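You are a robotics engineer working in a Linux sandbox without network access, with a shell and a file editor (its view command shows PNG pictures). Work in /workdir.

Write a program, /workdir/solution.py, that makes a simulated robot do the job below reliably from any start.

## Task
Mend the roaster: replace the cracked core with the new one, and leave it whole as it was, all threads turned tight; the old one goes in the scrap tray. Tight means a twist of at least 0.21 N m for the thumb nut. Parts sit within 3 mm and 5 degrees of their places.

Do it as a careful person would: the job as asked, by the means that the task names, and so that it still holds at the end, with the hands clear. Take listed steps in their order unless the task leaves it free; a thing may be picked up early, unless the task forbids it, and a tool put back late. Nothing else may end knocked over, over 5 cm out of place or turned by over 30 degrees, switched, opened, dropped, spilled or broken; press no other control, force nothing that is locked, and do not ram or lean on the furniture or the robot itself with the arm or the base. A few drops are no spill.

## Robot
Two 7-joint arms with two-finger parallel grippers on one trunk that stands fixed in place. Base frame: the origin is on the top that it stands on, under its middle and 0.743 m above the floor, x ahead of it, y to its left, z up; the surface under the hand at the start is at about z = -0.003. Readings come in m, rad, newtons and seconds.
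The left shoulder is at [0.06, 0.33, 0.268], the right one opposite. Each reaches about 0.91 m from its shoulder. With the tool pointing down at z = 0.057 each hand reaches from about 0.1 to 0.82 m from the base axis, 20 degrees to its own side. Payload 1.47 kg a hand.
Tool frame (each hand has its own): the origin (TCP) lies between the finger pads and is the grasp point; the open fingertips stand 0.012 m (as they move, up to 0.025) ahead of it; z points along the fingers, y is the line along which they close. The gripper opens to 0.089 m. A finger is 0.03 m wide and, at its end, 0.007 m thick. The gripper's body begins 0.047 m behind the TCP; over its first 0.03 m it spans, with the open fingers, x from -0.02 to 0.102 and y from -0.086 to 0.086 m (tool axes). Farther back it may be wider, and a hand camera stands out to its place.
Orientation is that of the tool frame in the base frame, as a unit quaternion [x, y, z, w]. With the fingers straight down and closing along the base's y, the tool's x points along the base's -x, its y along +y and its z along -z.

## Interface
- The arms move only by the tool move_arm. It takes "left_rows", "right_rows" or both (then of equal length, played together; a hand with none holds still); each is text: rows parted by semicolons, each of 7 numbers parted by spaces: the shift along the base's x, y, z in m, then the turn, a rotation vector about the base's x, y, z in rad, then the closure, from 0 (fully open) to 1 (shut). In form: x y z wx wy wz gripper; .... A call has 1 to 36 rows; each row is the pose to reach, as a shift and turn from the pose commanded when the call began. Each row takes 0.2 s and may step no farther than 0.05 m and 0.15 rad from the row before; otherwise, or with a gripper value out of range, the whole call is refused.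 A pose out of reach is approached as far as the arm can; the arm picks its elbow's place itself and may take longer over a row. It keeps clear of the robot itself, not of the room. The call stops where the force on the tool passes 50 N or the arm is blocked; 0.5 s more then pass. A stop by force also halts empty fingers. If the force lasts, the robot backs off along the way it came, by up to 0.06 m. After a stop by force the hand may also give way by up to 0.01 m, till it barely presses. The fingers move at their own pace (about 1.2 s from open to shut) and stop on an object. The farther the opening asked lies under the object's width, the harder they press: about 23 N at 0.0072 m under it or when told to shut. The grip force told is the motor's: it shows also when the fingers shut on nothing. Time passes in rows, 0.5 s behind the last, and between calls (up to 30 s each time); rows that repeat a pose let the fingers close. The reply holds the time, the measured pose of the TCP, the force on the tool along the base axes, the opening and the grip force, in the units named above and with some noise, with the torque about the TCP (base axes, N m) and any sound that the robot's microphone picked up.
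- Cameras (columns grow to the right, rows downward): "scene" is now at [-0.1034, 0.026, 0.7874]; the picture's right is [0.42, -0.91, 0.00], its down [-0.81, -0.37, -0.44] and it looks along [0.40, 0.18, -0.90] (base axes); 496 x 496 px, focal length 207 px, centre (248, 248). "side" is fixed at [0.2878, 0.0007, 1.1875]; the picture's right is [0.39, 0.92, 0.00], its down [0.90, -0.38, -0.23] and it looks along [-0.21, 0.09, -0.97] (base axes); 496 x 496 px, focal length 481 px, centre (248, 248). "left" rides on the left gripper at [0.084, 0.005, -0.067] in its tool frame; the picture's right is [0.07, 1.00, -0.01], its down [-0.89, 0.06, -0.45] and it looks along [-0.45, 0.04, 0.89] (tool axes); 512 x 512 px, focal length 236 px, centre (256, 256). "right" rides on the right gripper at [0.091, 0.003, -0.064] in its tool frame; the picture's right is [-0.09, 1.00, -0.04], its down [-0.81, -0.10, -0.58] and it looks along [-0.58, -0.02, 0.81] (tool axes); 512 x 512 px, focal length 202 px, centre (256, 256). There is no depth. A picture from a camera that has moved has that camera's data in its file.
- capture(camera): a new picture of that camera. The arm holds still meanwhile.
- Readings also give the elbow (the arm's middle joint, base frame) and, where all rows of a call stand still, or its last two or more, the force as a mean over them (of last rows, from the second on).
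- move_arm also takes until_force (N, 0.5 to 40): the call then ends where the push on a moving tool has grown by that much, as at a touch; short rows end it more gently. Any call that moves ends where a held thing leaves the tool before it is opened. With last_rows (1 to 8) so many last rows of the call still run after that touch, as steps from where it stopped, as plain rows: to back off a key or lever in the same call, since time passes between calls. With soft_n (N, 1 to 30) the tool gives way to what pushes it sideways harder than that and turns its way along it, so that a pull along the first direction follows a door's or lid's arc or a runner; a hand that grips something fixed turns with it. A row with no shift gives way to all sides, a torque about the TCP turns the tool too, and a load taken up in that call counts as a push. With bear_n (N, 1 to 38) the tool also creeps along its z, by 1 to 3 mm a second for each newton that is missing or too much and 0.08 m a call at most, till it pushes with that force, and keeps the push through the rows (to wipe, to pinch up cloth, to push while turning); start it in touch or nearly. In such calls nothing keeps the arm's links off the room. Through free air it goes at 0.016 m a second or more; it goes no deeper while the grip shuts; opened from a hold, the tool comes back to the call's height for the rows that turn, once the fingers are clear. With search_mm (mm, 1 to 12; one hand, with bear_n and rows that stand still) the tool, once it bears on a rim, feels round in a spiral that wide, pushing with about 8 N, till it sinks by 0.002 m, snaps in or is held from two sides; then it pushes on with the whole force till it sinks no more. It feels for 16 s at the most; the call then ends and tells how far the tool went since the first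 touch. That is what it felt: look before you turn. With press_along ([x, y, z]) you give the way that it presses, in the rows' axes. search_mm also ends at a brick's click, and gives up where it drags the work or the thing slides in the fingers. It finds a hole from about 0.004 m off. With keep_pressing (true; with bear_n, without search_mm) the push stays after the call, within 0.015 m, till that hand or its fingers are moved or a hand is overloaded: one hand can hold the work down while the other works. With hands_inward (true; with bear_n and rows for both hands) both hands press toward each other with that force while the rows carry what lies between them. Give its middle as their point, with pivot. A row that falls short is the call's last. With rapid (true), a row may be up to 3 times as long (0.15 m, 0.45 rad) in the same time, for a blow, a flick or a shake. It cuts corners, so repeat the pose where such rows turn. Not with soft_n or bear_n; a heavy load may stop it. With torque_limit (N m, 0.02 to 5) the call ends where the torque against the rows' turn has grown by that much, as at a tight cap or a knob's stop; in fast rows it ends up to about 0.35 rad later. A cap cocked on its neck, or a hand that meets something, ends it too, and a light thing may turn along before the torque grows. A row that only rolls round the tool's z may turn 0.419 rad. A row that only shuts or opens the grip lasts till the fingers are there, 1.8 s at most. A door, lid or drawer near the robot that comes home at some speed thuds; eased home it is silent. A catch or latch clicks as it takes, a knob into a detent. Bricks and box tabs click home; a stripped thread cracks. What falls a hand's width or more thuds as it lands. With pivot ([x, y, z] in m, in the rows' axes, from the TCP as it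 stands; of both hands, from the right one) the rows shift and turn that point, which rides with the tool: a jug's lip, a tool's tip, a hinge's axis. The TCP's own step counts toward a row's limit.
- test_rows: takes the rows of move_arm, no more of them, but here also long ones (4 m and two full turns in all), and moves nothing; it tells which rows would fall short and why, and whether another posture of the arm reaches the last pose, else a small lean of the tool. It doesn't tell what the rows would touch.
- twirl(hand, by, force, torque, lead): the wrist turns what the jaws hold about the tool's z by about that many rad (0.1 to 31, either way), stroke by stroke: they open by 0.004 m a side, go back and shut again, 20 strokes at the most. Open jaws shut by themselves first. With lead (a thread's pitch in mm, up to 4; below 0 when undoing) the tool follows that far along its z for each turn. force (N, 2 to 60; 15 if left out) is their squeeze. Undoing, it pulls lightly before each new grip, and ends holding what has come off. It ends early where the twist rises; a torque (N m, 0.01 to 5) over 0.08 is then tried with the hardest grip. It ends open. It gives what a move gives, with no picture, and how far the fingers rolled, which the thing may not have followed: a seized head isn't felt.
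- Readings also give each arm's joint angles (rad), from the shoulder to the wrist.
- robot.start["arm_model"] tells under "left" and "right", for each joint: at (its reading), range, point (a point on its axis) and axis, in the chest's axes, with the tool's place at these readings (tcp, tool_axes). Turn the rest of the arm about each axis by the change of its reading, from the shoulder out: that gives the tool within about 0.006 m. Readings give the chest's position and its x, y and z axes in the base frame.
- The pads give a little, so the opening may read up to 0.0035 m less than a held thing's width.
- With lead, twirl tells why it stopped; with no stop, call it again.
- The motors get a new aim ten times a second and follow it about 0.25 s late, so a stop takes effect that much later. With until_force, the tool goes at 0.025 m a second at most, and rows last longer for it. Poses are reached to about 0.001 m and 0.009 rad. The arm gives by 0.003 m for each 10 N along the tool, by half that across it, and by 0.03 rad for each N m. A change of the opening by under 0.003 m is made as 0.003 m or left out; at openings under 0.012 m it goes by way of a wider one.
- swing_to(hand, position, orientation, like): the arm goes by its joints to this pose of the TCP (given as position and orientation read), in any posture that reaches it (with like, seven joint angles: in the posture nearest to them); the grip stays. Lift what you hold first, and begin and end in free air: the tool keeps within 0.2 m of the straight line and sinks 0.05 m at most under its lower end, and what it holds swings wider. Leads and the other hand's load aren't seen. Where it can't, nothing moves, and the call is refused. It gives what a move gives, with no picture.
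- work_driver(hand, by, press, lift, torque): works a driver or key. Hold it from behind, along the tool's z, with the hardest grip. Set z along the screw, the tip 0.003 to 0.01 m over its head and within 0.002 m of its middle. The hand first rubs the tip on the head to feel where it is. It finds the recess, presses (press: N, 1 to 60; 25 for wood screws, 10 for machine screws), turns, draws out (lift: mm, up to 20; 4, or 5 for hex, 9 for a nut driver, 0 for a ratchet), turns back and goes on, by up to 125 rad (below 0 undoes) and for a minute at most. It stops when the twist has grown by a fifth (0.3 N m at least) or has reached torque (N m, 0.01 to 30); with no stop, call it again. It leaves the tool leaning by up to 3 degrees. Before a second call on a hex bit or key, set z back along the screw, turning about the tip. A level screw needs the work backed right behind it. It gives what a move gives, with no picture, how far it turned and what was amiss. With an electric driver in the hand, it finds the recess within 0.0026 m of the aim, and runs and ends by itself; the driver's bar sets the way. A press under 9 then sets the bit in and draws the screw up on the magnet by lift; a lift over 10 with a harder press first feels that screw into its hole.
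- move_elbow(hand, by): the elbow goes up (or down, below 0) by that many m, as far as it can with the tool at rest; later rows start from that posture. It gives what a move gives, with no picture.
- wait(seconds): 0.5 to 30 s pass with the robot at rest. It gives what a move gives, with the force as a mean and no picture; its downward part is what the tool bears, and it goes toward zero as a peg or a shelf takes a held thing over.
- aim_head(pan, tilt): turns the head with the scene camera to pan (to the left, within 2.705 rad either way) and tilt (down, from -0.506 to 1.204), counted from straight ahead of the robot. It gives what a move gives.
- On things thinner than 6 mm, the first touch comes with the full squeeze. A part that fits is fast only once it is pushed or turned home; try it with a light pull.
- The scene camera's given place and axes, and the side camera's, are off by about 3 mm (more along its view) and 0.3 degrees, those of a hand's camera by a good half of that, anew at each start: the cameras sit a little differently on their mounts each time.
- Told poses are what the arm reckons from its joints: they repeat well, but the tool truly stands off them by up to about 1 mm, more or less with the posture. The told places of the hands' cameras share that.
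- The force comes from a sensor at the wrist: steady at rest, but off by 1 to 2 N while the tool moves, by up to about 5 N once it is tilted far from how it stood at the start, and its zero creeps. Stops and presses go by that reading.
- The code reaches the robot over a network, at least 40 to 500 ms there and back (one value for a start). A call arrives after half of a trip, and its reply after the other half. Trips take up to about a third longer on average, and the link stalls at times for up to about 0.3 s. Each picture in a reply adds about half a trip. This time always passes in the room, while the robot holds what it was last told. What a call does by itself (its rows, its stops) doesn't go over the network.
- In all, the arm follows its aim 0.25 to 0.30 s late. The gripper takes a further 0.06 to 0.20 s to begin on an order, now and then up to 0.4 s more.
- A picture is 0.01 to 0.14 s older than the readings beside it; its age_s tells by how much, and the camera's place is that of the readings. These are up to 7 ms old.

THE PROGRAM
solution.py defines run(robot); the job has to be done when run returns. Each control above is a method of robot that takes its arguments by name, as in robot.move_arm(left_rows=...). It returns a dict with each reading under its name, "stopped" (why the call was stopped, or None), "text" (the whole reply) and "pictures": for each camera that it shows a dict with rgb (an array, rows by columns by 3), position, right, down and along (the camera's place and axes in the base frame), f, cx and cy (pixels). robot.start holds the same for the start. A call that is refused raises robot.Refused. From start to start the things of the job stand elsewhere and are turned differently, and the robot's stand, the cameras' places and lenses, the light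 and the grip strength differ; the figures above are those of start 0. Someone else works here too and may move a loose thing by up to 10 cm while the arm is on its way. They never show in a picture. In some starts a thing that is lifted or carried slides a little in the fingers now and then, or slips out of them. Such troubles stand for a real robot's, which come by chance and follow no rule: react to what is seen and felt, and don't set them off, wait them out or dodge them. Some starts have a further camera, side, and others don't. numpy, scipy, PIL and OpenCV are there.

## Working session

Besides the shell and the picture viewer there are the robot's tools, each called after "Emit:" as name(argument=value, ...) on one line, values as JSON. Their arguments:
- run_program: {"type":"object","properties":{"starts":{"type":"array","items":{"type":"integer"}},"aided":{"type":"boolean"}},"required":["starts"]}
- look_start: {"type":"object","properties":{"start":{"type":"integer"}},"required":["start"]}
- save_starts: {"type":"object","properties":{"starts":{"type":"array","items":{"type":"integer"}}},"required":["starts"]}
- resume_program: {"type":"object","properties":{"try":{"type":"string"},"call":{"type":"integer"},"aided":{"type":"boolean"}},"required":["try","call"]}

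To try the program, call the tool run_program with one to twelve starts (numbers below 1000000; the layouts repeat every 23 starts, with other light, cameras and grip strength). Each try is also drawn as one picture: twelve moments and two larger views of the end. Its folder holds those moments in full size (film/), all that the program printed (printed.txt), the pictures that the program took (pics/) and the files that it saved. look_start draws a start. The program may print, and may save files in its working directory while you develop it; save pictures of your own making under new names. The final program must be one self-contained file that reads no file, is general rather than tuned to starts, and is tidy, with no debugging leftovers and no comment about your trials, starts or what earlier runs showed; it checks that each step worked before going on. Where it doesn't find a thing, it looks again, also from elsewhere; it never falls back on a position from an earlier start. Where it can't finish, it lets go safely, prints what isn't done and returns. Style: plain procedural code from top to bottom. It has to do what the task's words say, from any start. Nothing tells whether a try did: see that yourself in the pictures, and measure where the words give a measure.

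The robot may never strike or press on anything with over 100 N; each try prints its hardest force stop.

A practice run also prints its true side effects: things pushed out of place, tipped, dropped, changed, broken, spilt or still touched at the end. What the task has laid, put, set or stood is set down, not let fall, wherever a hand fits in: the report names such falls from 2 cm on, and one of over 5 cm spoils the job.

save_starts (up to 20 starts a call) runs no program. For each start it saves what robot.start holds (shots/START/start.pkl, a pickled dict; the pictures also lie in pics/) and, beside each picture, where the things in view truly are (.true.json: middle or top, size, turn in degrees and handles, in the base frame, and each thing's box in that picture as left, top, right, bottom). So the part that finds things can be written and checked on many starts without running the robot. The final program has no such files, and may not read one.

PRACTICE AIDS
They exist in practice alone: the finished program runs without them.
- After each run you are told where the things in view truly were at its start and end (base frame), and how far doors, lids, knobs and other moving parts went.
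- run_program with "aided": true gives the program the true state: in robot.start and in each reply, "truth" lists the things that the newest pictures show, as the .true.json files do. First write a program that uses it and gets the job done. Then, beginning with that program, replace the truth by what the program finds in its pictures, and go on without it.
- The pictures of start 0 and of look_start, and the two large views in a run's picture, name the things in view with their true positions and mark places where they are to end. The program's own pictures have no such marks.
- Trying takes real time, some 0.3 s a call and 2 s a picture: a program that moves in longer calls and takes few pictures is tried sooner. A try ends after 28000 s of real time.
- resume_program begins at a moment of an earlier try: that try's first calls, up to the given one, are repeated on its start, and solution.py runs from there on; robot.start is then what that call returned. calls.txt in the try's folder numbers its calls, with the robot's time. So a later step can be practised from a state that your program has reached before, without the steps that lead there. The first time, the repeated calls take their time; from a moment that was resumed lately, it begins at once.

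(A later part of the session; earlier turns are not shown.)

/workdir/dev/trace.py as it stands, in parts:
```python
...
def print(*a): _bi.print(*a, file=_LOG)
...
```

View /workdir/pics/m.png

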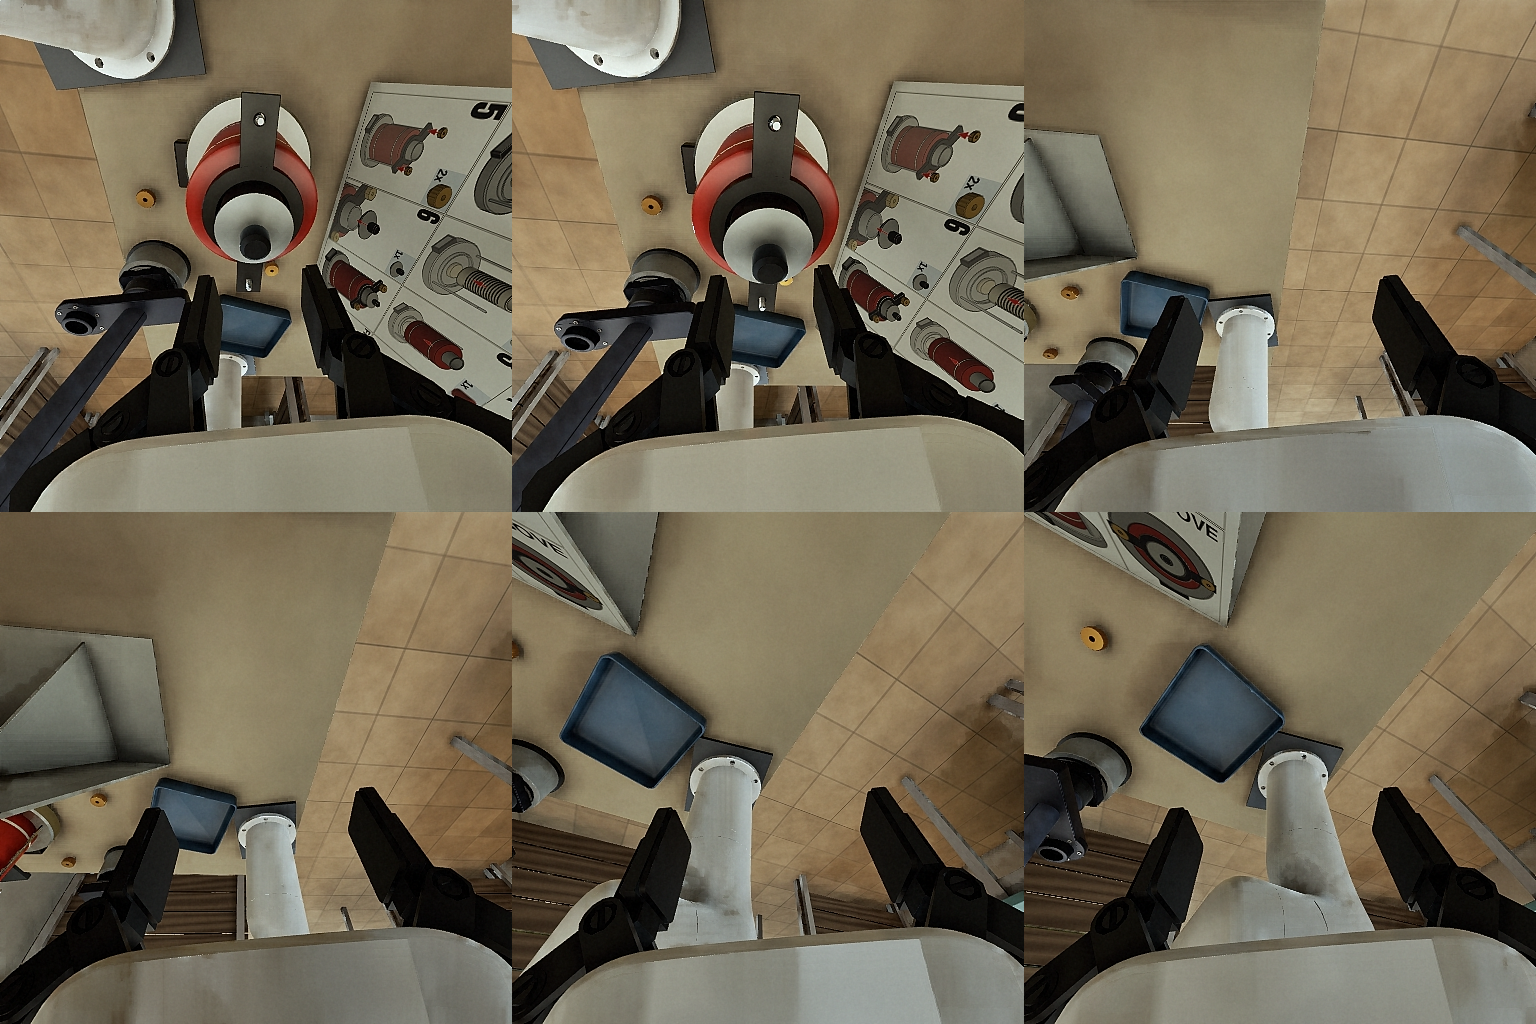

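```bash
cd /workdir && cat > dev/drops.py <<'E'
import re,glob,numpy as np
rows=[]
for f in sorted(glob.glob('/workdir/runs/0[3-6]*_start*/log.txt')):
    L=open(f).read().split('\n')
    for i,l in enumerate(L):
        if l.startswith('#') and 'held thing left' in l:
            m=re.match(r'#(\d+) ([\d.]+) (\w+) (\w).*? \[([^\]]*)\]',l)
            if not m: continue
            h=m[4]; p=np.array(eval('['+m[5]+']'))
            prev=None
            for j in range(i-1,max(i-40,0),-1):
                k=re.match(r'#(\d+) ([\d.]+) (move_|swing) '+h+r'.*? \[([^\]]*)\]',L[j])
                if k: prev=np.array(eval('['+k[4]+']')); break
            name=None; found=None
            for j in range(i+1,min(i+400,len(L))):
                k=re.match(r'== LOST (.*?) \[',L[j])
                if k and not name: name=k[1]
                if name:
                    k=re.match(r'   (find|fallen) '+name+r' True \[([^\]]*)\]',L[j])
                    if k: found=np.array(eval('['+k[2]+']')); break
                if L[j].startswith('== STEP'): break
            rows.append((m[3],name,f.split('/')[-2],prev,p,found))
for r in sorted(rows,key=lambda r:(r[0],str(r[1]))):
    k,n,f,a,b,c=r
    if a is None: continue
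    d=None
    if c is not None:
        seg=np.linspace(a[:2],b[:2],30); d=np.linalg.norm(seg-c[:2],axis=1).min()
    print(k,n,f,'len %.2f z %.2f'%(np.linalg.norm(b-a),b[2]), 'off %.2f'%d if d is not None else 'NOT FOUND')
E
python3 dev/drops.py | head -120
```

```text
move_ cracked core 047_start75 len 0.09 z 0.23 off 0.00
move_ cracked core 059_start118 len 0.07 z 0.23 off 0.00
move_ cracked core 063_start140 len 0.08 z 0.23 off 0.00
move_ first nut 053_start81 len 0.08 z 0.12 off 0.01
move_ first nut 058_start103 len 0.07 z 0.09 off 0.00
move_ first nut 059_start123 len 0.01 z 0.21 off 0.00
move_ first nut 062_start129 len 0.08 z 0.12 off 0.38
move_ jacket 059_start116 len 0.07 z 0.14 off 0.97
move_ jacket 059_start119 len 0.09 z 0.24 off 0.01
move_ jacket 060_start123 len 0.04 z 0.14 off 0.03
move_ jacket 061_start123 len 0.04 z 0.14 off 0.05
move_ jacket 062_start127 len 0.06 z 0.23 off 0.00
move_ lid 045_start60 len 0.08 z 0.13 off 0.03
move_ new core 059_start116 len 0.07 z 0.18 off 0.01
move_ second nut 036_start0 len 0.07 z 0.10 off 0.00
move_ second nut 043_start43 len 0.06 z 0.25 off 0.13
move_ second nut 054_start81 len 0.00 z 0.10 off 0.57
move_ second nut 062_start130 len 0.01 z 0.03 off 0.53
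move_ second nut 062_start130 len 0.07 z 0.10 off 0.02
move_ second nut 063_start143 len 0.02 z 0.10 off 0.00
move_ yoke 039_start31 len 0.07 z 0.10 off 0.06
move_ yoke 039_start33 len 0.03 z 0.21 off 0.06
swing first nut 062_start125 len 0.08 z 0.29 off 0.29
swing jacket 045_start52 len 0.26 z 0.49 NOT FOUND
swing jacket 059_start116 len 0.15 z 0.37 off 0.73
swing jacket 059_start123 len 0.18 z 0.40 NOT FOUND
swing jacket 063_start140 len 0.25 z 0.48 NOT FOUND
swing second nut 045_start57 len 0.15 z 0.23 NOT FOUND
swing second nut 054_start81 len 0.03 z 0.13 off 0.04
swing second nut 058_start103 len 0.09 z 0.18 off 0.00
swing second nut 062_start130 len 0.19 z 0.34 off 0.31
swing yoke 039_start31 len 0.09 z 0.33 NOT FOUND
swing yoke 056_start83 len 0.11 z 0.12 off 0.08
swing yoke 062_start127 len 0.08 z 0.32 NOT FOUND
```

```bash
cd /workdir && cat src/50_looking.py src/80_job.py
```

```text
# ----------------------------------------------------------- looking about

YAWS = np.linspace(-np.pi, np.pi, 16, endpoint=False)


def view_plan(target, height, span):
    """A plan that passes an empty hand's camera over a place."""
    columns = np.vstack([np.c_[centres[0], radii + 0.03][:UPPER_ARM]
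                         for centres, radii in map(arm_balls, ARMS)])
    ways, costs = [], []
    for tool in map(pointing_down, YAWS):
        for back in (-0.5 * span, 0.3 * span):
            middle = at_height(target, height) + back * tool[:, 0]
            ways.append([(middle + way * span / 2 * tool[:, 1], tool) for way in (1, -1)])
            eye = middle + tool @ ARMS["left"]["eye"]
            sight = (target - eye) / np.linalg.norm(target - eye)
            costs.append(0.03 * meets_balls(eye, sight, columns))
    costs = costs + STATE["dice"].uniform(0, 0.004, len(ways))
    plans = [best_plan(hand, ways, np.vstack([outfit_of(hand), finger_balls(FULL_GAP)]),
                       costs=costs + len(parts_that_are(hand)), tries=200) for hand in ARMS]
    return max(filter(None, plans), key=lambda plan: plan["score"], default=None)


def look_over(target, height, span=0.1):
    """Two pictures side by side from over a place; none where no hand gets there."""
    for extra in (0.0, 0.05, 0.1):
        plan = view_plan(target, height + extra, span)
        if plan and travel(plan):
            hand = plan["hand"]
            if ARMS[hand]["closure"] and not parts_that_are(hand):
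                move(hand, gap=FULL_GAP)
            first = look(hand)
            move(hand, *plan["way"][1])
            return [first, look(hand)]
    return []


def seek(what, spotted, wanted):
    """Look at the most wanted places of the table in turn, until pictures show the thing."""
    wanted = np.float32(wanted * STATE["top"] * np.where(STATE["clutter"] > 0, 1.0, 0.03))
    for _ in range(10):
        cell = cv2.GaussianBlur(wanted, (0, 0), 12).argmax()
        target = grid_at(STATE["table"]).reshape(-1, 3)[cell]
        views = look_over(target, 0.27)
        if views and spotted(views):
            return
        wanted *= 1 - 0.9 * np.exp(-(apart(GRID.T, target).T / 0.2) ** 4)
    raise Setback(f"the {what} is nowhere to be seen")


def nearness(place):
    return np.exp(-apart(GRID.T, place).T / 0.1)


def on_map(cells, places):
    """A map's values at some places."""
    return sample(cells, (places[:, 1::-1] - GRID[0, 0, ::-1]) / CELL)


def vacant(name, places):
    """Those of some places on the table where no other part is known to stand."""
    others = [b for other in set(THINGS) - {name} for b in THINGS[other]["blocks"]]
    return places[(on_map(STATE["top"], places) > 0) & (block_distances(places, others).min(1) > 0.008)]


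def take_stock(views):
    """Map what pictures show; True once the tray and the new core are both known."""
    for view in views:
        if "tray" not in STATE:
            spot_tray(view)
        if "new core" not in THINGS:
            places = vacant("new core", grid_at(STATE["table"])[STATE["top"]][::2])
            find(["new core"], [view], places)
        add_to_map(view)
    return "tray" in STATE and "new core" in THINGS


def measure_roaster():
    """Take the roaster's size and the table's height from two pictures side by side."""
    whole = parts_that_are("seated")
    for height in (0.27, 0.3, 0.33):
        views = look_over(on_part("base", UP * 0.17), height)
        if views and (fit(whole, views, level_spread(whole, 0.004, 0.02, 0.003, 0.01), least=0.6) >= 0.6
                      or find(whole, views[1:], places_round(pose_of("base")[0], 0.13, 0.004))):
            if fit(whole, views, level_spread(whole, 0.001, 0.01, 0.003, 0.015), least=0.65) >= 0.65:
                STATE["table"] = SHAPES["table"][0][-1] = pose_of("base")[0][2]
                return views
    raise Setback("the roaster cannot be made out from near by")


def survey(robot):
    """Find the table, the roaster, the new core and the tray."""
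    for hand in ARMS:
        as_view(hand, robot.start["pictures"][hand])
    views = [as_view("scene", robot.start["pictures"]["scene"])]
    outside = [name for name in PARTS if "core" not in name]
    for pan in (0.0, 0.9, -0.9, 2.2, -2.2):
        call("aim_head", pan=pan, tilt=1.2)
        views.append(look("scene"))
        if find(outside, views[-2:], places_round(UP * STATE["table"], 0.7, 0.008), growth=0.04):
            break
    else:
        raise Setback("the roaster is nowhere to be seen")
    set_out_room(*fit_table(views))
    take_stock(views)
    if not take_stock(measure_roaster() + [look("scene")]):
        near = np.exp(-(apart(GRID.T, 0.1 * STATE["back"]).T / 0.6) ** 2)
        seek("new core" if "tray" in STATE else "scrap tray", take_stock, (1.05 - STATE["seen"]) * near)
    draw_map(STATE["mapped"])
    return True


def fit_roaster(names, views):
    """Correct the pose of the roaster, which may have slid on the table; True where it is seen."""
    shift_model(names, UP * (STATE["table"] - pose_of("base")[0][2]))
    share = fit(names, views, level_spread(names, 0.0015, 0.012, 0.0007), least=0.5)
    if share < 0.7:
        wider = fit(names, views, level_spread(names, 0.006, 0.07), least=max(share + 0.08, 0.5))
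        share = wider if wider >= share + 0.08 else share
    return share >= 0.5


def recheck_roaster(views):
    """Correct the roaster's pose, and seek it where need be; True where it has stayed put."""
    seated, before = parts_that_are("seated"), pose_of("base")[0]
    if fit_roaster(seated, views):
        return apart(before, pose_of("base")[0]) < 0.006
    places = places_round(before, 0.13, 0.004)
    if not find(seated, views[-1:], places):
        seek("roaster", lambda others: find(seated, others, places), nearness(before))
    return False


def recheck_tray():
    """Look for the tray from above; True where it has stayed put."""
    before = STATE["tray"]
    seek("scrap tray", lambda views: any(map(spot_tray, views)), nearness(before))
    return apart(before, STATE["tray"]) < 0.015


def least_share(name):
    """How much of a part's outline has to show; a nut stands out little on the yoke or on its side."""
    return 0.42 if "nut" in name and (name in parts_that_are("seated") or has_fallen_over(name)) else 0.55


def recheck_part(name, views):
    """Correct the pose of a part that stands somewhere; True where it has stayed put."""
    if THINGS[name]["where"] == "seated":
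        if not recheck_roaster(views):
            return False
        spread = level_spread([name], 0.0007, 0.01)
    else:
        spread = level_spread([name], 0.003, 0.04, 0.001)
    (before, axes), least = pose_of(name), least_share(name)
    if tilt_of(name) > 0.02:
        spread = free_spread(name, 0.002, 0.04)
    if fit([name], views, spread, axes, middle_of(name), least=least) < least:
        places = places_round(at_height(before, STATE["table"]), 0.15, 0.003)
        lose(name)
        find([name], views[-1:], vacant(name, places))
        return False
    return apart(before, pose_of(name)[0]) < 0.012


def recheck_neighbours(spot, view):
    """Follow up the loose parts round a spot; True where none is seen to have been moved."""
    for name in parts_that_are("loose"):
        before = pose_of(name)[0]
        if (apart(before, spot) < 0.25 and shown(name, [view]) > 0.5
                and fit([name], [view], level_spread([name], 0.002), least=2.0) < 0.45
                and find([name], [view], vacant(name, places_round(before, 0.12, 0.003)))
                and apart(before, pose_of(name)[0]) > 0.015):
            return False
    return True


def recheck_hold(name, view):
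    """Correct how a part sits in the fingers; False where the picture does not tell."""
    arm, turn = ARMS[view["camera"]], 0.0 if is_round([name]) else 0.008
    tool, pads = arm["tool"], arm["position"] + 0.018 * arm["tool"][:, 2]
    pitch = 0.004 if PARTS[name][0] in ("nut", "lid") else 0.03
    place, axes = pose_of(name)
    best = fit([name], [view], [0.0004, 0.0003, 0.002, 0.004, pitch, turn, 0], tool, pads)
    if best > 0.66:
        return True
    best, kept = best + 0.05, THINGS[name]
    for sway in about(np.outer([0.0, 0.2, -0.2, 0.4, -0.4, 0.6, -0.6], tool[:, 1])):
        set_pose(name, pads + sway @ (place - pads), sway @ axes)
        for reach in (1.0, 0.3):
            spread = reach * np.array([0.003, 0.0005, 0.005, 0.01, 0.09, turn, 0])
            share = fit([name], [view], spread, tool, pads, least=0.0)
        if share > max(best, 0.55):
            best, kept = share, THINGS[name]
    THINGS[name] = kept
    return best > 0.55


def resting_places(name, views):
    """The places under a hand, on the table or on other things, where a part may have landed."""
    middle = at_height(np.mean([view["tcp"] for view in views], axis=0), STATE["table"])
    places = places_round(middle, 0.25, 0.003)
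    flats = [flat_tones(view, STATE["table"] + 0.4 * kind_of(name)["width"]) for view in views]
    plain = np.any([unlike_table(flat) < 0.2 for flat in flats], axis=0)
    likely = (depth_in(plain) <= 1.3 * kind_of(name).get("bore", 0.0)) & (STATE["clutter"] > -0.02)
    if name == "jacket":
        red = np.any([(flat - table_tone(flat))[..., 1] > 0.3 for flat in flats], axis=0)
        likely &= depth_in(~opened(red, 0.01)) < 0.03
    places = places[on_map(likely & inside(SHAPES["table"], -0.3), places) > 0]
    blocks = np.array([b for other in THINGS if "rod" not in other for b in THINGS[other]["blocks"]])
    under = block_distances(places - UP * 0.4, blocks) < 0
    places[:, 2] = np.where(under, blocks[:, -1], STATE["table"]).max(1)
    places[block_distances(places, SHAPES["tray"])[:, 0] < 0, 2] += TRAY_FLOOR
    for other in THINGS:
        if PARTS[other][0] == PARTS[name][0]:
            places = places[apart(places.T, middle_of(other)) > 0.8 * kind_of(name)["width"]]
    over_seat = seat_of(name) + np.outer(np.linspace(0, kind_of(name)["entry"] + 0.005, 6), UP)
    unseen = np.all([hidden(view, places + UP * 0.012) for view in views], axis=0)
    return np.vstack([over_seat, places[~unseen]])


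def brass_among(views, places):
    """The one of some places where a nut's worth of brass shows most, if any does."""
    patch, yellows = places_round(UP * 0.01, 0.009, 0.003), []
    for view in views:
        _, red, blue = tones_round(view, places, patch).T
        yellow = table_tone(flat_tones(view, STATE["table"]))[2] - blue
        yellow = (np.minimum(yellow, 0.7) * (red < -0.75 * blue)).mean(0)
        yellows.append(np.where(hidden(view, places + UP * 0.012), np.nan, yellow))
    scores = np.nan_to_num(np.fmin.reduce(yellows)) * np.where(np.isnan(yellows).any(0), 0.7, 1.0)
    return places[scores.argmax()] if scores.max() > 0.2 else None


def nearest_places(places, place):
    return places[np.argsort(apart(places.T, place))[:100]]


def make_out(name, views, places, least):
    """Look for a part, upright or not, at any of some places."""
    if not find([name], views, places, least=least):
        find_fallen(name, views, places, {"lid": 0.72, "nut": 0.42}.get(PARTS[name][0], least))
    elif PARTS[name][0] in ("nut", "yoke"):
        share = fit([name], views, level_spread([name], 0.001, 0.02, 0.003), least=0.0)
        if share < 0.83:
            find_fallen(name, views, nearest_places(places, middle_of(name)), share - 0.05)
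    return name in THINGS


def spot_part(name, views):
    """Look for a lost part, and then from near by for the way it lies."""
    places = resting_places(name, views)
    if "nut" not in name:
        make_out(name, views, places, 0.55)
    elif (place := brass_among(views, places)) is not None:
        set_pose(name, place, np.eye(3), "loose")
    if name not in THINGS:
        return False
    middle, top = middle_of(name), max(b[-1] for b in THINGS[name]["blocks"])
    views = look_over(middle, top + 0.07, 0.06) or views
    del THINGS[name]
    if apart(middle, pose_of("base")[0]) < 0.1:
        fit_roaster(parts_that_are("seated"), views)
    if not make_out(name, views, nearest_places(places, middle), 0.6):
        return False
    (place, axes), seat, where = pose_of(name), seat_of(name), "loose"
    if tilt_of(name) < 0.12:
        axes = about(UP * bearing(axes[:, 0]))
        if apart(place, seat) < 0.006 and place[2] < seat[2] + kind_of(name)["entry"] + 0.005:
            where = "seated"
    elif is_round([name]):
        tilt = np.pi if tilt_of(name) > 2.9 else tilt_of(name)
        axes = about(UP * bearing(-axes[:, 2])) @ about([0.0, -tilt, 0.0])
    set_pose(name, place, axes, where)
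    return True


def trim_clutter(name, spare):
    """The clutter is mapped with its shadows; draw it back from a part that is seen to stand there."""
    place, radius = middle_of(name), STATE["scale"] * max(solid[5] for solid in kind_of(name)["solids"])
    overlap = radius + spare - on_map(STATE["clutter"], place[None])[0]
    STATE["clutter"] += max(overlap, 0.0) * np.exp(-(apart(GRID.T, place).T / 0.12) ** 2)


# ----------------------------------------------------------------- the job

# The parts go back in the leaflet's order. One nut alone would tip the yoke, so
# the nuts are brought home by turns.
STEPS = [("first nut", "aside"), ("second nut", "aside"), ("lid", "aside"), ("yoke", "aside"),
         ("jacket", "aside"), ("cracked core", "tray"), ("new core", "seated"), ("jacket", "seated"),
         ("yoke", "seated"), ("first nut", "seated"), ("second nut", "seated"), ("second nut", "snug"),
         ("first nut", "tight"), ("second nut", "tight"), ("first nut", "tight"), ("lid", "seated")]
WORDS = {"aside": "take the {} off", "tray": "put the {} in the scrap tray",
         "seated": "fit the {}", "snug": "run the {} home", "tight": "tighten the {}"}


def begin(robot):
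    """Take in what the robot tells about itself."""
    for store in (STATE, ARMS, THINGS, SHAPES):
        store.clear()
    STATE.update({"robot": robot, "table": -0.005, "scale": 1.02, "dice": np.random.default_rng(0),
                  "clutter": np.ones(GRID.shape[:2], np.float32), "last seen": {}, "threads": {},
                  "tight": set()})
    for hand in SIDE:
        model = robot.start["arm_model"][hand]
        ARMS[hand] = {"shoulder": np.add(robot.start["chest position"], model["point"][0]),
                      "range": np.transpose(model["range"]), "closure": 0.0, "errand": None,
                      "mount": np.zeros(3), "mounts": [], "dead ends": [], "trail": []}
    take_in(robot.start)
    for hand, arm in ARMS.items():
        note_aim(hand, arm["position"], arm["tool"])
        arm["eye"] = (robot.start["pictures"][hand]["position"] - arm["position"]) @ arm["tool"]


def advance(name, goal):
    """Do the next thing that a part needs on the way to its goal; True once it is there."""
    if name not in THINGS:
        seek(name, lambda views: spot_part(name, views), nearness(STATE["last seen"][name][0]))
        return False
    where, place = THINGS[name]["where"], "seated" if goal in TWISTS else goal
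    if where in ARMS:
        return deliver(name, place) and place == goal
    if where == "seated" and goal in TWISTS:
        return tighten(name, goal)
    pick(name, place)
    return False


def persist(attempt, *arguments):
    """Repeat an attempt until it tells of success, drawing back after each setback.

    A picture or a plan with nothing in it to reckon with counts as a setback, too.
    """
    setbacks = 0
    for arm in ARMS.values():
        arm["dead ends"].clear()
    for count in range(30):
        try:
            if attempt(*arguments):
                return True
            if count >= 7:
                give_up_plan()
        except (Setback, ValueError, cv2.error) as setback:
            print(f"Setback: {setback}.")
            setbacks += 4 if "nowhere" in str(setback) else 1
            give_up_plan()
            for hand, arm in ARMS.items():
                withdraw(hand)
                if arm["errand"] == "seated" and "route" not in str(setback):
                    arm["errand"] = "midway"
            if setbacks >= 8:
                break
    return False


def do_step(number):
    """Bring one part to its goal; the cracked core enters the model once it is laid bare."""
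    name, goal = STEPS[number]
    if name == "cracked core":
        set_pose(name, seat_of(name), np.eye(3), "seated")
        persist(recheck_tray)
    return persist(advance, name, goal)


def inspect(faults):
    """Look the finished work over, and note the parts that are not in their places."""
    faults.clear()
    views = look_over(on_part("base", UP * 0.17), 0.28)
    if not views:
        raise Setback("no hand gets over the roaster")
    if not recheck_roaster(views):
        return False
    faults += [name for name in ("yoke", "lid", "first nut", "second nut")
               if name not in THINGS or not sits_right(name, views)]
    views = look_over(STATE["tray"], 0.28)
    if not (views and find(["cracked core"], views, places_round(STATE["tray"], 0.12, 0.003))):
        raise Setback("the cracked core is nowhere to be seen")
    round_core = inside(THINGS["cracked core"]["blocks"], 0.02)
    if max(tray_cells(view)[round_core].mean() for view in views) < 0.08:
        faults.append("cracked core")
    return True


def stand_back(hand):
    """Set down what a hand still holds, and lift it well clear of the work."""
    for name in parts_that_are(hand):
        ARMS[hand]["errand"] = "aside"
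        persist(advance, name, "aside")
    arm = ARMS[hand]
    way = [(arm["position"] + UP * height, arm["tool"]) for height in (0.0, 0.07)]
    if still_clear({"hand": hand, "way": way, "outfit": outfit_of(hand), "skip": (), "room": 0.01}):
        move(hand, *way[1])
    return True


def work():
    """Go through the steps; gives what is left undone."""
    for number, (name, goal) in enumerate(STEPS):
        if not (do_step(number) or goal in TWISTS and name in parts_that_are("seated")):
            return [WORDS[goal].format(name) for name, goal in STEPS[number:]]
    undone = [f"tighten the {name}" for name in PARTS if "nut" in name and name not in STATE["tight"]]
    faults = []
    if not persist(inspect, faults):
        undone.append("look the work over")
    return undone + [f"put the {name} in its place" for name in faults]


def run(robot):
    """Do the job, stand back, and tell how it went."""
    begin(robot)
    undone = work() if persist(survey, robot) else ["all of it, since its things were not found"]
    for hand in ARMS:
        persist(stand_back, hand)
    print("Not done: " + "; ".join(undone) + "." if undone else "Done: the roaster is mended.")
```

View /workdir/runs/067_start162/film.png

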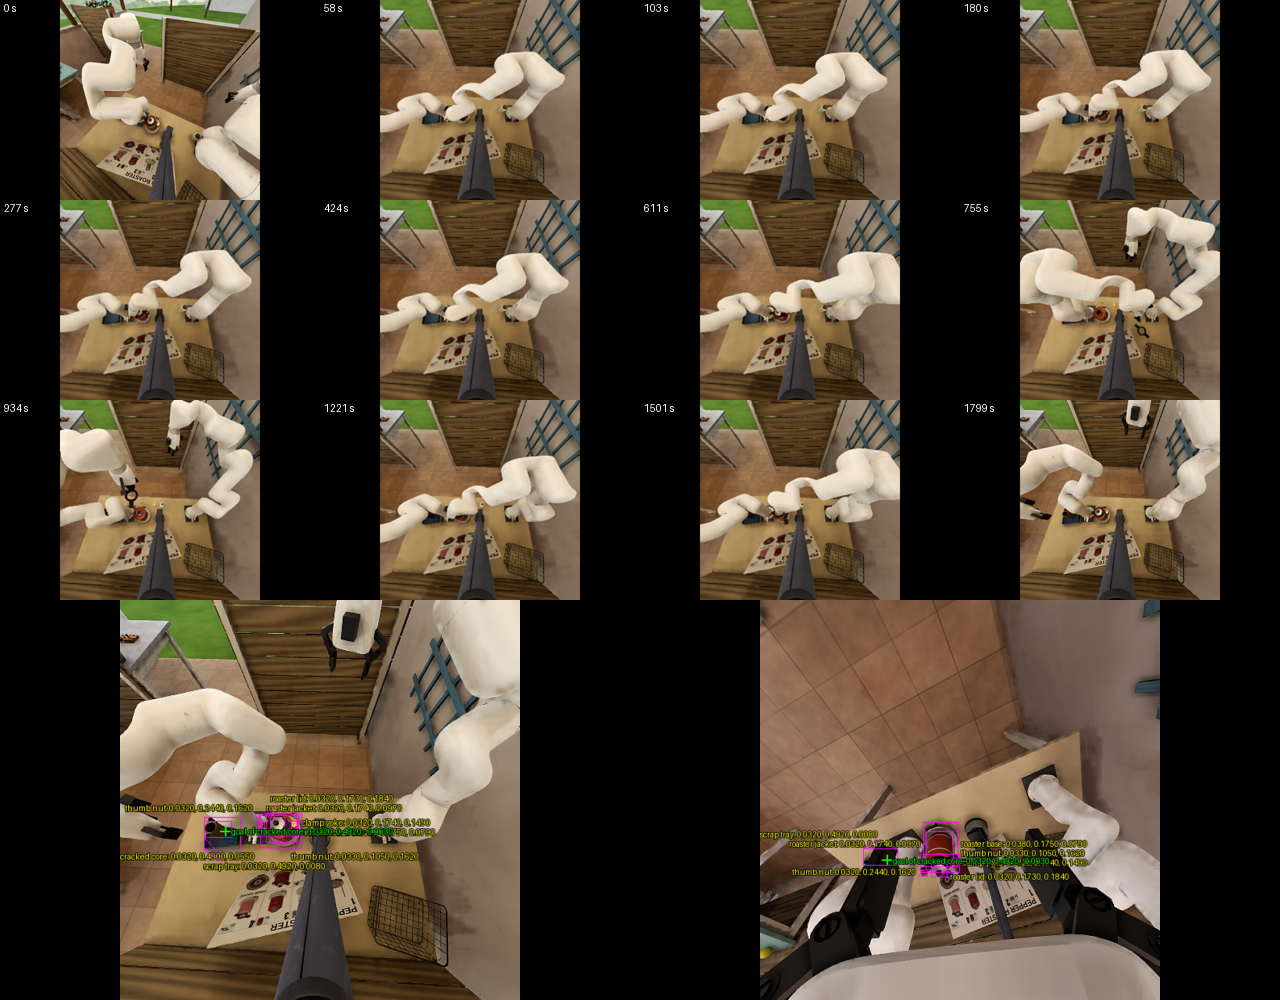

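```bash
cd /workdir && dev/build.sh 3 && sed -n '/^def find(/,/^def find_fallen/p' src/36_fitting.py; sed -n '/^def lose/,/^$/p' src/35_parts.py; grep -n "^def " src/36_fitting.py src/10_model.py src/40_room.py | cut -c1-110
```

```text
def find(names, views, places, growth=0.0, least=0.6):
    """Look for parts that stand upright at any of some places; True where they are seen."""
    before = best = dict(THINGS), STATE["scale"]
    for name in set(names) - set(THINGS):
        place, axes = STATE["last seen"].get(name, (STATE["scale"] * np.array(PARTS[name][1]), np.eye(3)))
        set_pose(name, place, about(UP * bearing(axes[:, 0])), "seated" if names[1:] else "loose")
    supposed, scores = dict(THINGS), likeness(names, views, places)
    for _ in range(6):
        if scores.max() < 0.15:
            break
        place = places[scores.argmax()]
        scores[apart(places.T, place) < 0.015] = -1
        move_model(names, place, about(UP * bearing(pose_of(names[0])[1][:, 0])))
        fit(names, views, level_spread(names, 0.004, turn=0, growth=growth), least=0.0)
        if not is_round(names):
            move_model(names, pose_of(names[0])[0], best_turn(names, views))
        share = fit(names, views, level_spread(names, 0.002, lift=0.001, growth=growth), least=0.0)
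        if (share >= least and max(shown(name, views) for name in names) > 0.35
                and likeness(names, views, pose_of(names[0])[0][None]) > 0.15):
            least, best = share, (dict(THINGS), STATE["scale"])
        THINGS.update(supposed)
        STATE["scale"] = before[1]
    THINGS.clear()
    THINGS.update(best[0])
    STATE["scale"] = best[1]
    return best is not before


def fallen_support(name, views, places, axes):
    """For each place, how much the pictures' edges look like a round part lying there."""
    kind, scale, support = fallen_kind_of(name), STATE["scale"], 0.0
    for view in views:
        toward = view["position"] - places.mean(0)
        rows = np.vstack(kind["edges"])[::2]
        trail = rows[:, :3] + np.outer([0.003, 0.006], toward @ axes / np.linalg.norm(toward))[:, None]
        rows = rows[block_distances(trail, kind["solids"]).min((0, 2)) > -0.0003]
        points = places[:, None] + scale * rows[:, :3] @ axes.T
        support = support + edge_support(view, points, points + 1e-3 * rows[:, 3:] @ axes.T)
        side = np.cross(axes[:, 2], view["position"] - places)[:, None]
        side /= np.linalg.norm(side, axis=2, keepdims=True)
        for radius, foot, top in kind["walls"]:
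            for way in (1, -1):
                wall = way * radius * side + np.outer(np.linspace(foot, top, 8), axes[:, 2])
                points = places[:, None] + scale * wall
                support = support + edge_support(view, points, points + 1e-3 * axes[:, 2])
    return support


def brass_match(name, view):
    """How well a nut's silhouette agrees with what is yellow round it in a picture."""
    silhouette = np.zeros(view["tones"].shape[:2], np.uint8)
    pixels = project(view, on_part(name, hull_of(name))).round().astype(np.int32)
    for corners in np.split(pixels, len(kind_of(name)["solids"])):
        cv2.fillConvexPoly(silhouette, cv2.convexHull(corners), 1)
    near = (cv2.dilate(silhouette, np.ones((19, 19))) > 0) & np.isfinite(view["tones"][..., 2])
    if silhouette[near].sum() < 20:
        return 0.0
    return np.nan_to_num(np.corrcoef(silhouette[near], -view["tones"][near, 2])[0, 1])


def find_fallen(name, views, places, least):
def lose(name):
    """Note that a part is no longer where it was."""
    STATE["last seen"][name] = pose_of(name)
    del THINGS[name]
src/36_fitting.py:5:def hidden(view, points):
src/36_fitting.py:25:def outline(name, view):
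src/36_fitting.py:41:def nearest_edges(view, pixels, normals, window):
src/36_fitting.py:56:def edge_support(view, points, further):
src/36_fitting.py:64:def settle(outlines, spread, frame, pivot):
src/36_fitting.py:111:def fit(names, views, spread, frame=np.eye(3), pivot=None, least=0.5):
src/36_fitting.py:130:def calibrate(view):
src/36_fitting.py:142:def is_round(names):
src/36_fitting.py:146:def level_spread(names, shift, turn=0.04, lift=0.0, growth=0.0):
src/36_fitting.py:150:def free_spread(name, shift, turn):
src/36_fitting.py:154:def shown(name, views):
src/36_fitting.py:159:def move_model(names, place, axes):
src/36_fitting.py:168:def shift_model(names, shift):
src/36_fitting.py:174:def likeness(names, views, places):
src/36_fitting.py:188:def best_turn(names, views):
src/36_fitting.py:201:def find(names, views, places, growth=0.0, least=0.6):
src/36_fitting.py:229:def fallen_support(name, views, places, axes):
src/36_fitting.py:249:def brass_match(name, view):
src/36_fitting.py:261:def find_fallen(name, views, places, least):
src/36_fitting.py:287:def places_round(centre, reach, step):
src/10_model.py:28:def about(vector):
src/10_model.py:33:def turn_between(first, second):
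src/10_model.py:38:def pointing_down(yaw, lean=0.0):
src/10_model.py:46:def heading(angle):
src/10_model.py:50:def bearing(vector):
src/10_model.py:54:def wrapped(angle, period=2 * np.pi):
src/10_model.py:58:def at_height(point, z):
src/10_model.py:62:def apart(first, second):
src/10_model.py:97:def chain(hand, joints):
src/10_model.py:115:def solve_joints(hand, joints, position, tool, steps):
src/10_model.py:133:def levelled(hand, joints):
src/10_model.py:143:def is_easy(joints):
src/10_model.py:149:def random_postures(hand, count):
src/10_model.py:157:def tip_reach(gap):
src/10_model.py:162:def finger_balls(gap):
src/10_model.py:171:def hand_balls(hand, gap):
src/10_model.py:185:def arm_balls(hand, joints=None, outfit=None):
src/10_model.py:197:def load_balls(name, hold):
src/10_model.py:203:def outfit_of(hand):
src/10_model.py:208:def block(centre, top, radius=0.0, length=0.0, width=0.0, yaw=0.0, foot=-1.0):
src/10_model.py:213:def block_distances(points, blocks):
src/10_model.py:224:def corner_distance(first, second):
src/10_model.py:229:def ball_distances(centres, radii, others, other_radii):
src/10_model.py:235:def obstacles(skip=()):
src/10_model.py:242:def slack(hand, joints, outfit, skip=(), alone=False):
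src/40_room.py:14:def grid_at(z):
src/40_room.py:18:def fit_table(views):
src/40_room.py:54:def inside(blocks, margin=0.0):
src/40_room.py:59:def depth_in(mask):
src/40_room.py:64:def opened(mask, radius):
src/40_room.py:69:def set_out_room(middle, yaw):
src/40_room.py:82:def flat_tones(view, z):
src/40_room.py:93:def table_tone(flat):
src/40_room.py:100:def unlike_table(flat):
src/40_room.py:105:def add_to_map(view):
src/40_room.py:124:def draw_map(views):
src/40_room.py:132:def note_clutter():
src/40_room.py:140:def clutter_distances(points):
src/40_room.py:147:def tray_cells(view):
src/40_room.py:159:def spot_tray(view):
src/40_room.py:172:def tray_has_stayed(view):
```

Emit:
run_program(starts=[169], aided=true)

```text
start 169: the program ran to its end; ended at 344 s after 219 calls; force stops 0; side effects: none; picture: runs/068_start169/film.png
truly, at the start (base frame, m): roaster base middle [0.173, 0.16, 0.082], turned -99.0 degrees; new core middle [0.273, 0.468, 0.054], turned -72.0 degrees; roaster jacket middle [0.179, 0.159, 0.101], turned -99.0 degrees; clamp yoke middle [0.179, 0.159, 0.155], turned -99.0 degrees; roaster lid middle [0.179, 0.159, 0.191], turned -99.0 degrees; thumb nut middle [0.19, 0.23, 0.168], turned -99.0 degrees; thumb nut middle [0.168, 0.089, 0.168], turned -99.0 degrees; scrap tray top [0.134, -0.18, -0.003], turned -117.0 degrees; leaflet middle [0.39, 0.016, 0.126], turned -100.0 degrees
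truly, at the end (base frame, m): roaster base middle [0.173, 0.16, 0.082], turned -99.0 degrees; new core middle [0.273, 0.468, 0.054], turned -72.0 degrees; roaster jacket middle [0.179, 0.159, 0.101], turned -99.0 degrees; clamp yoke middle [0.179, 0.159, 0.155], turned -99.0 degrees; roaster lid middle [0.465, -0.35, 0.011], turned 35.0 degrees; thumb nut middle [0.2, -0.025, 0.001], turned 177.0 degrees; thumb nut middle [0.026, 0.13, 0.001], turned 44.0 degrees; cracked core middle [0.179, 0.159, 0.083], turned -99.0 degrees; scrap tray top [0.134, -0.18, -0.003], turned -117.0 degrees; leaflet middle [0.39, 0.016, 0.126], turned -100.0 degrees; scrap tray middle [0.134, -0.18, 0.009], turned -117.0 degrees
```

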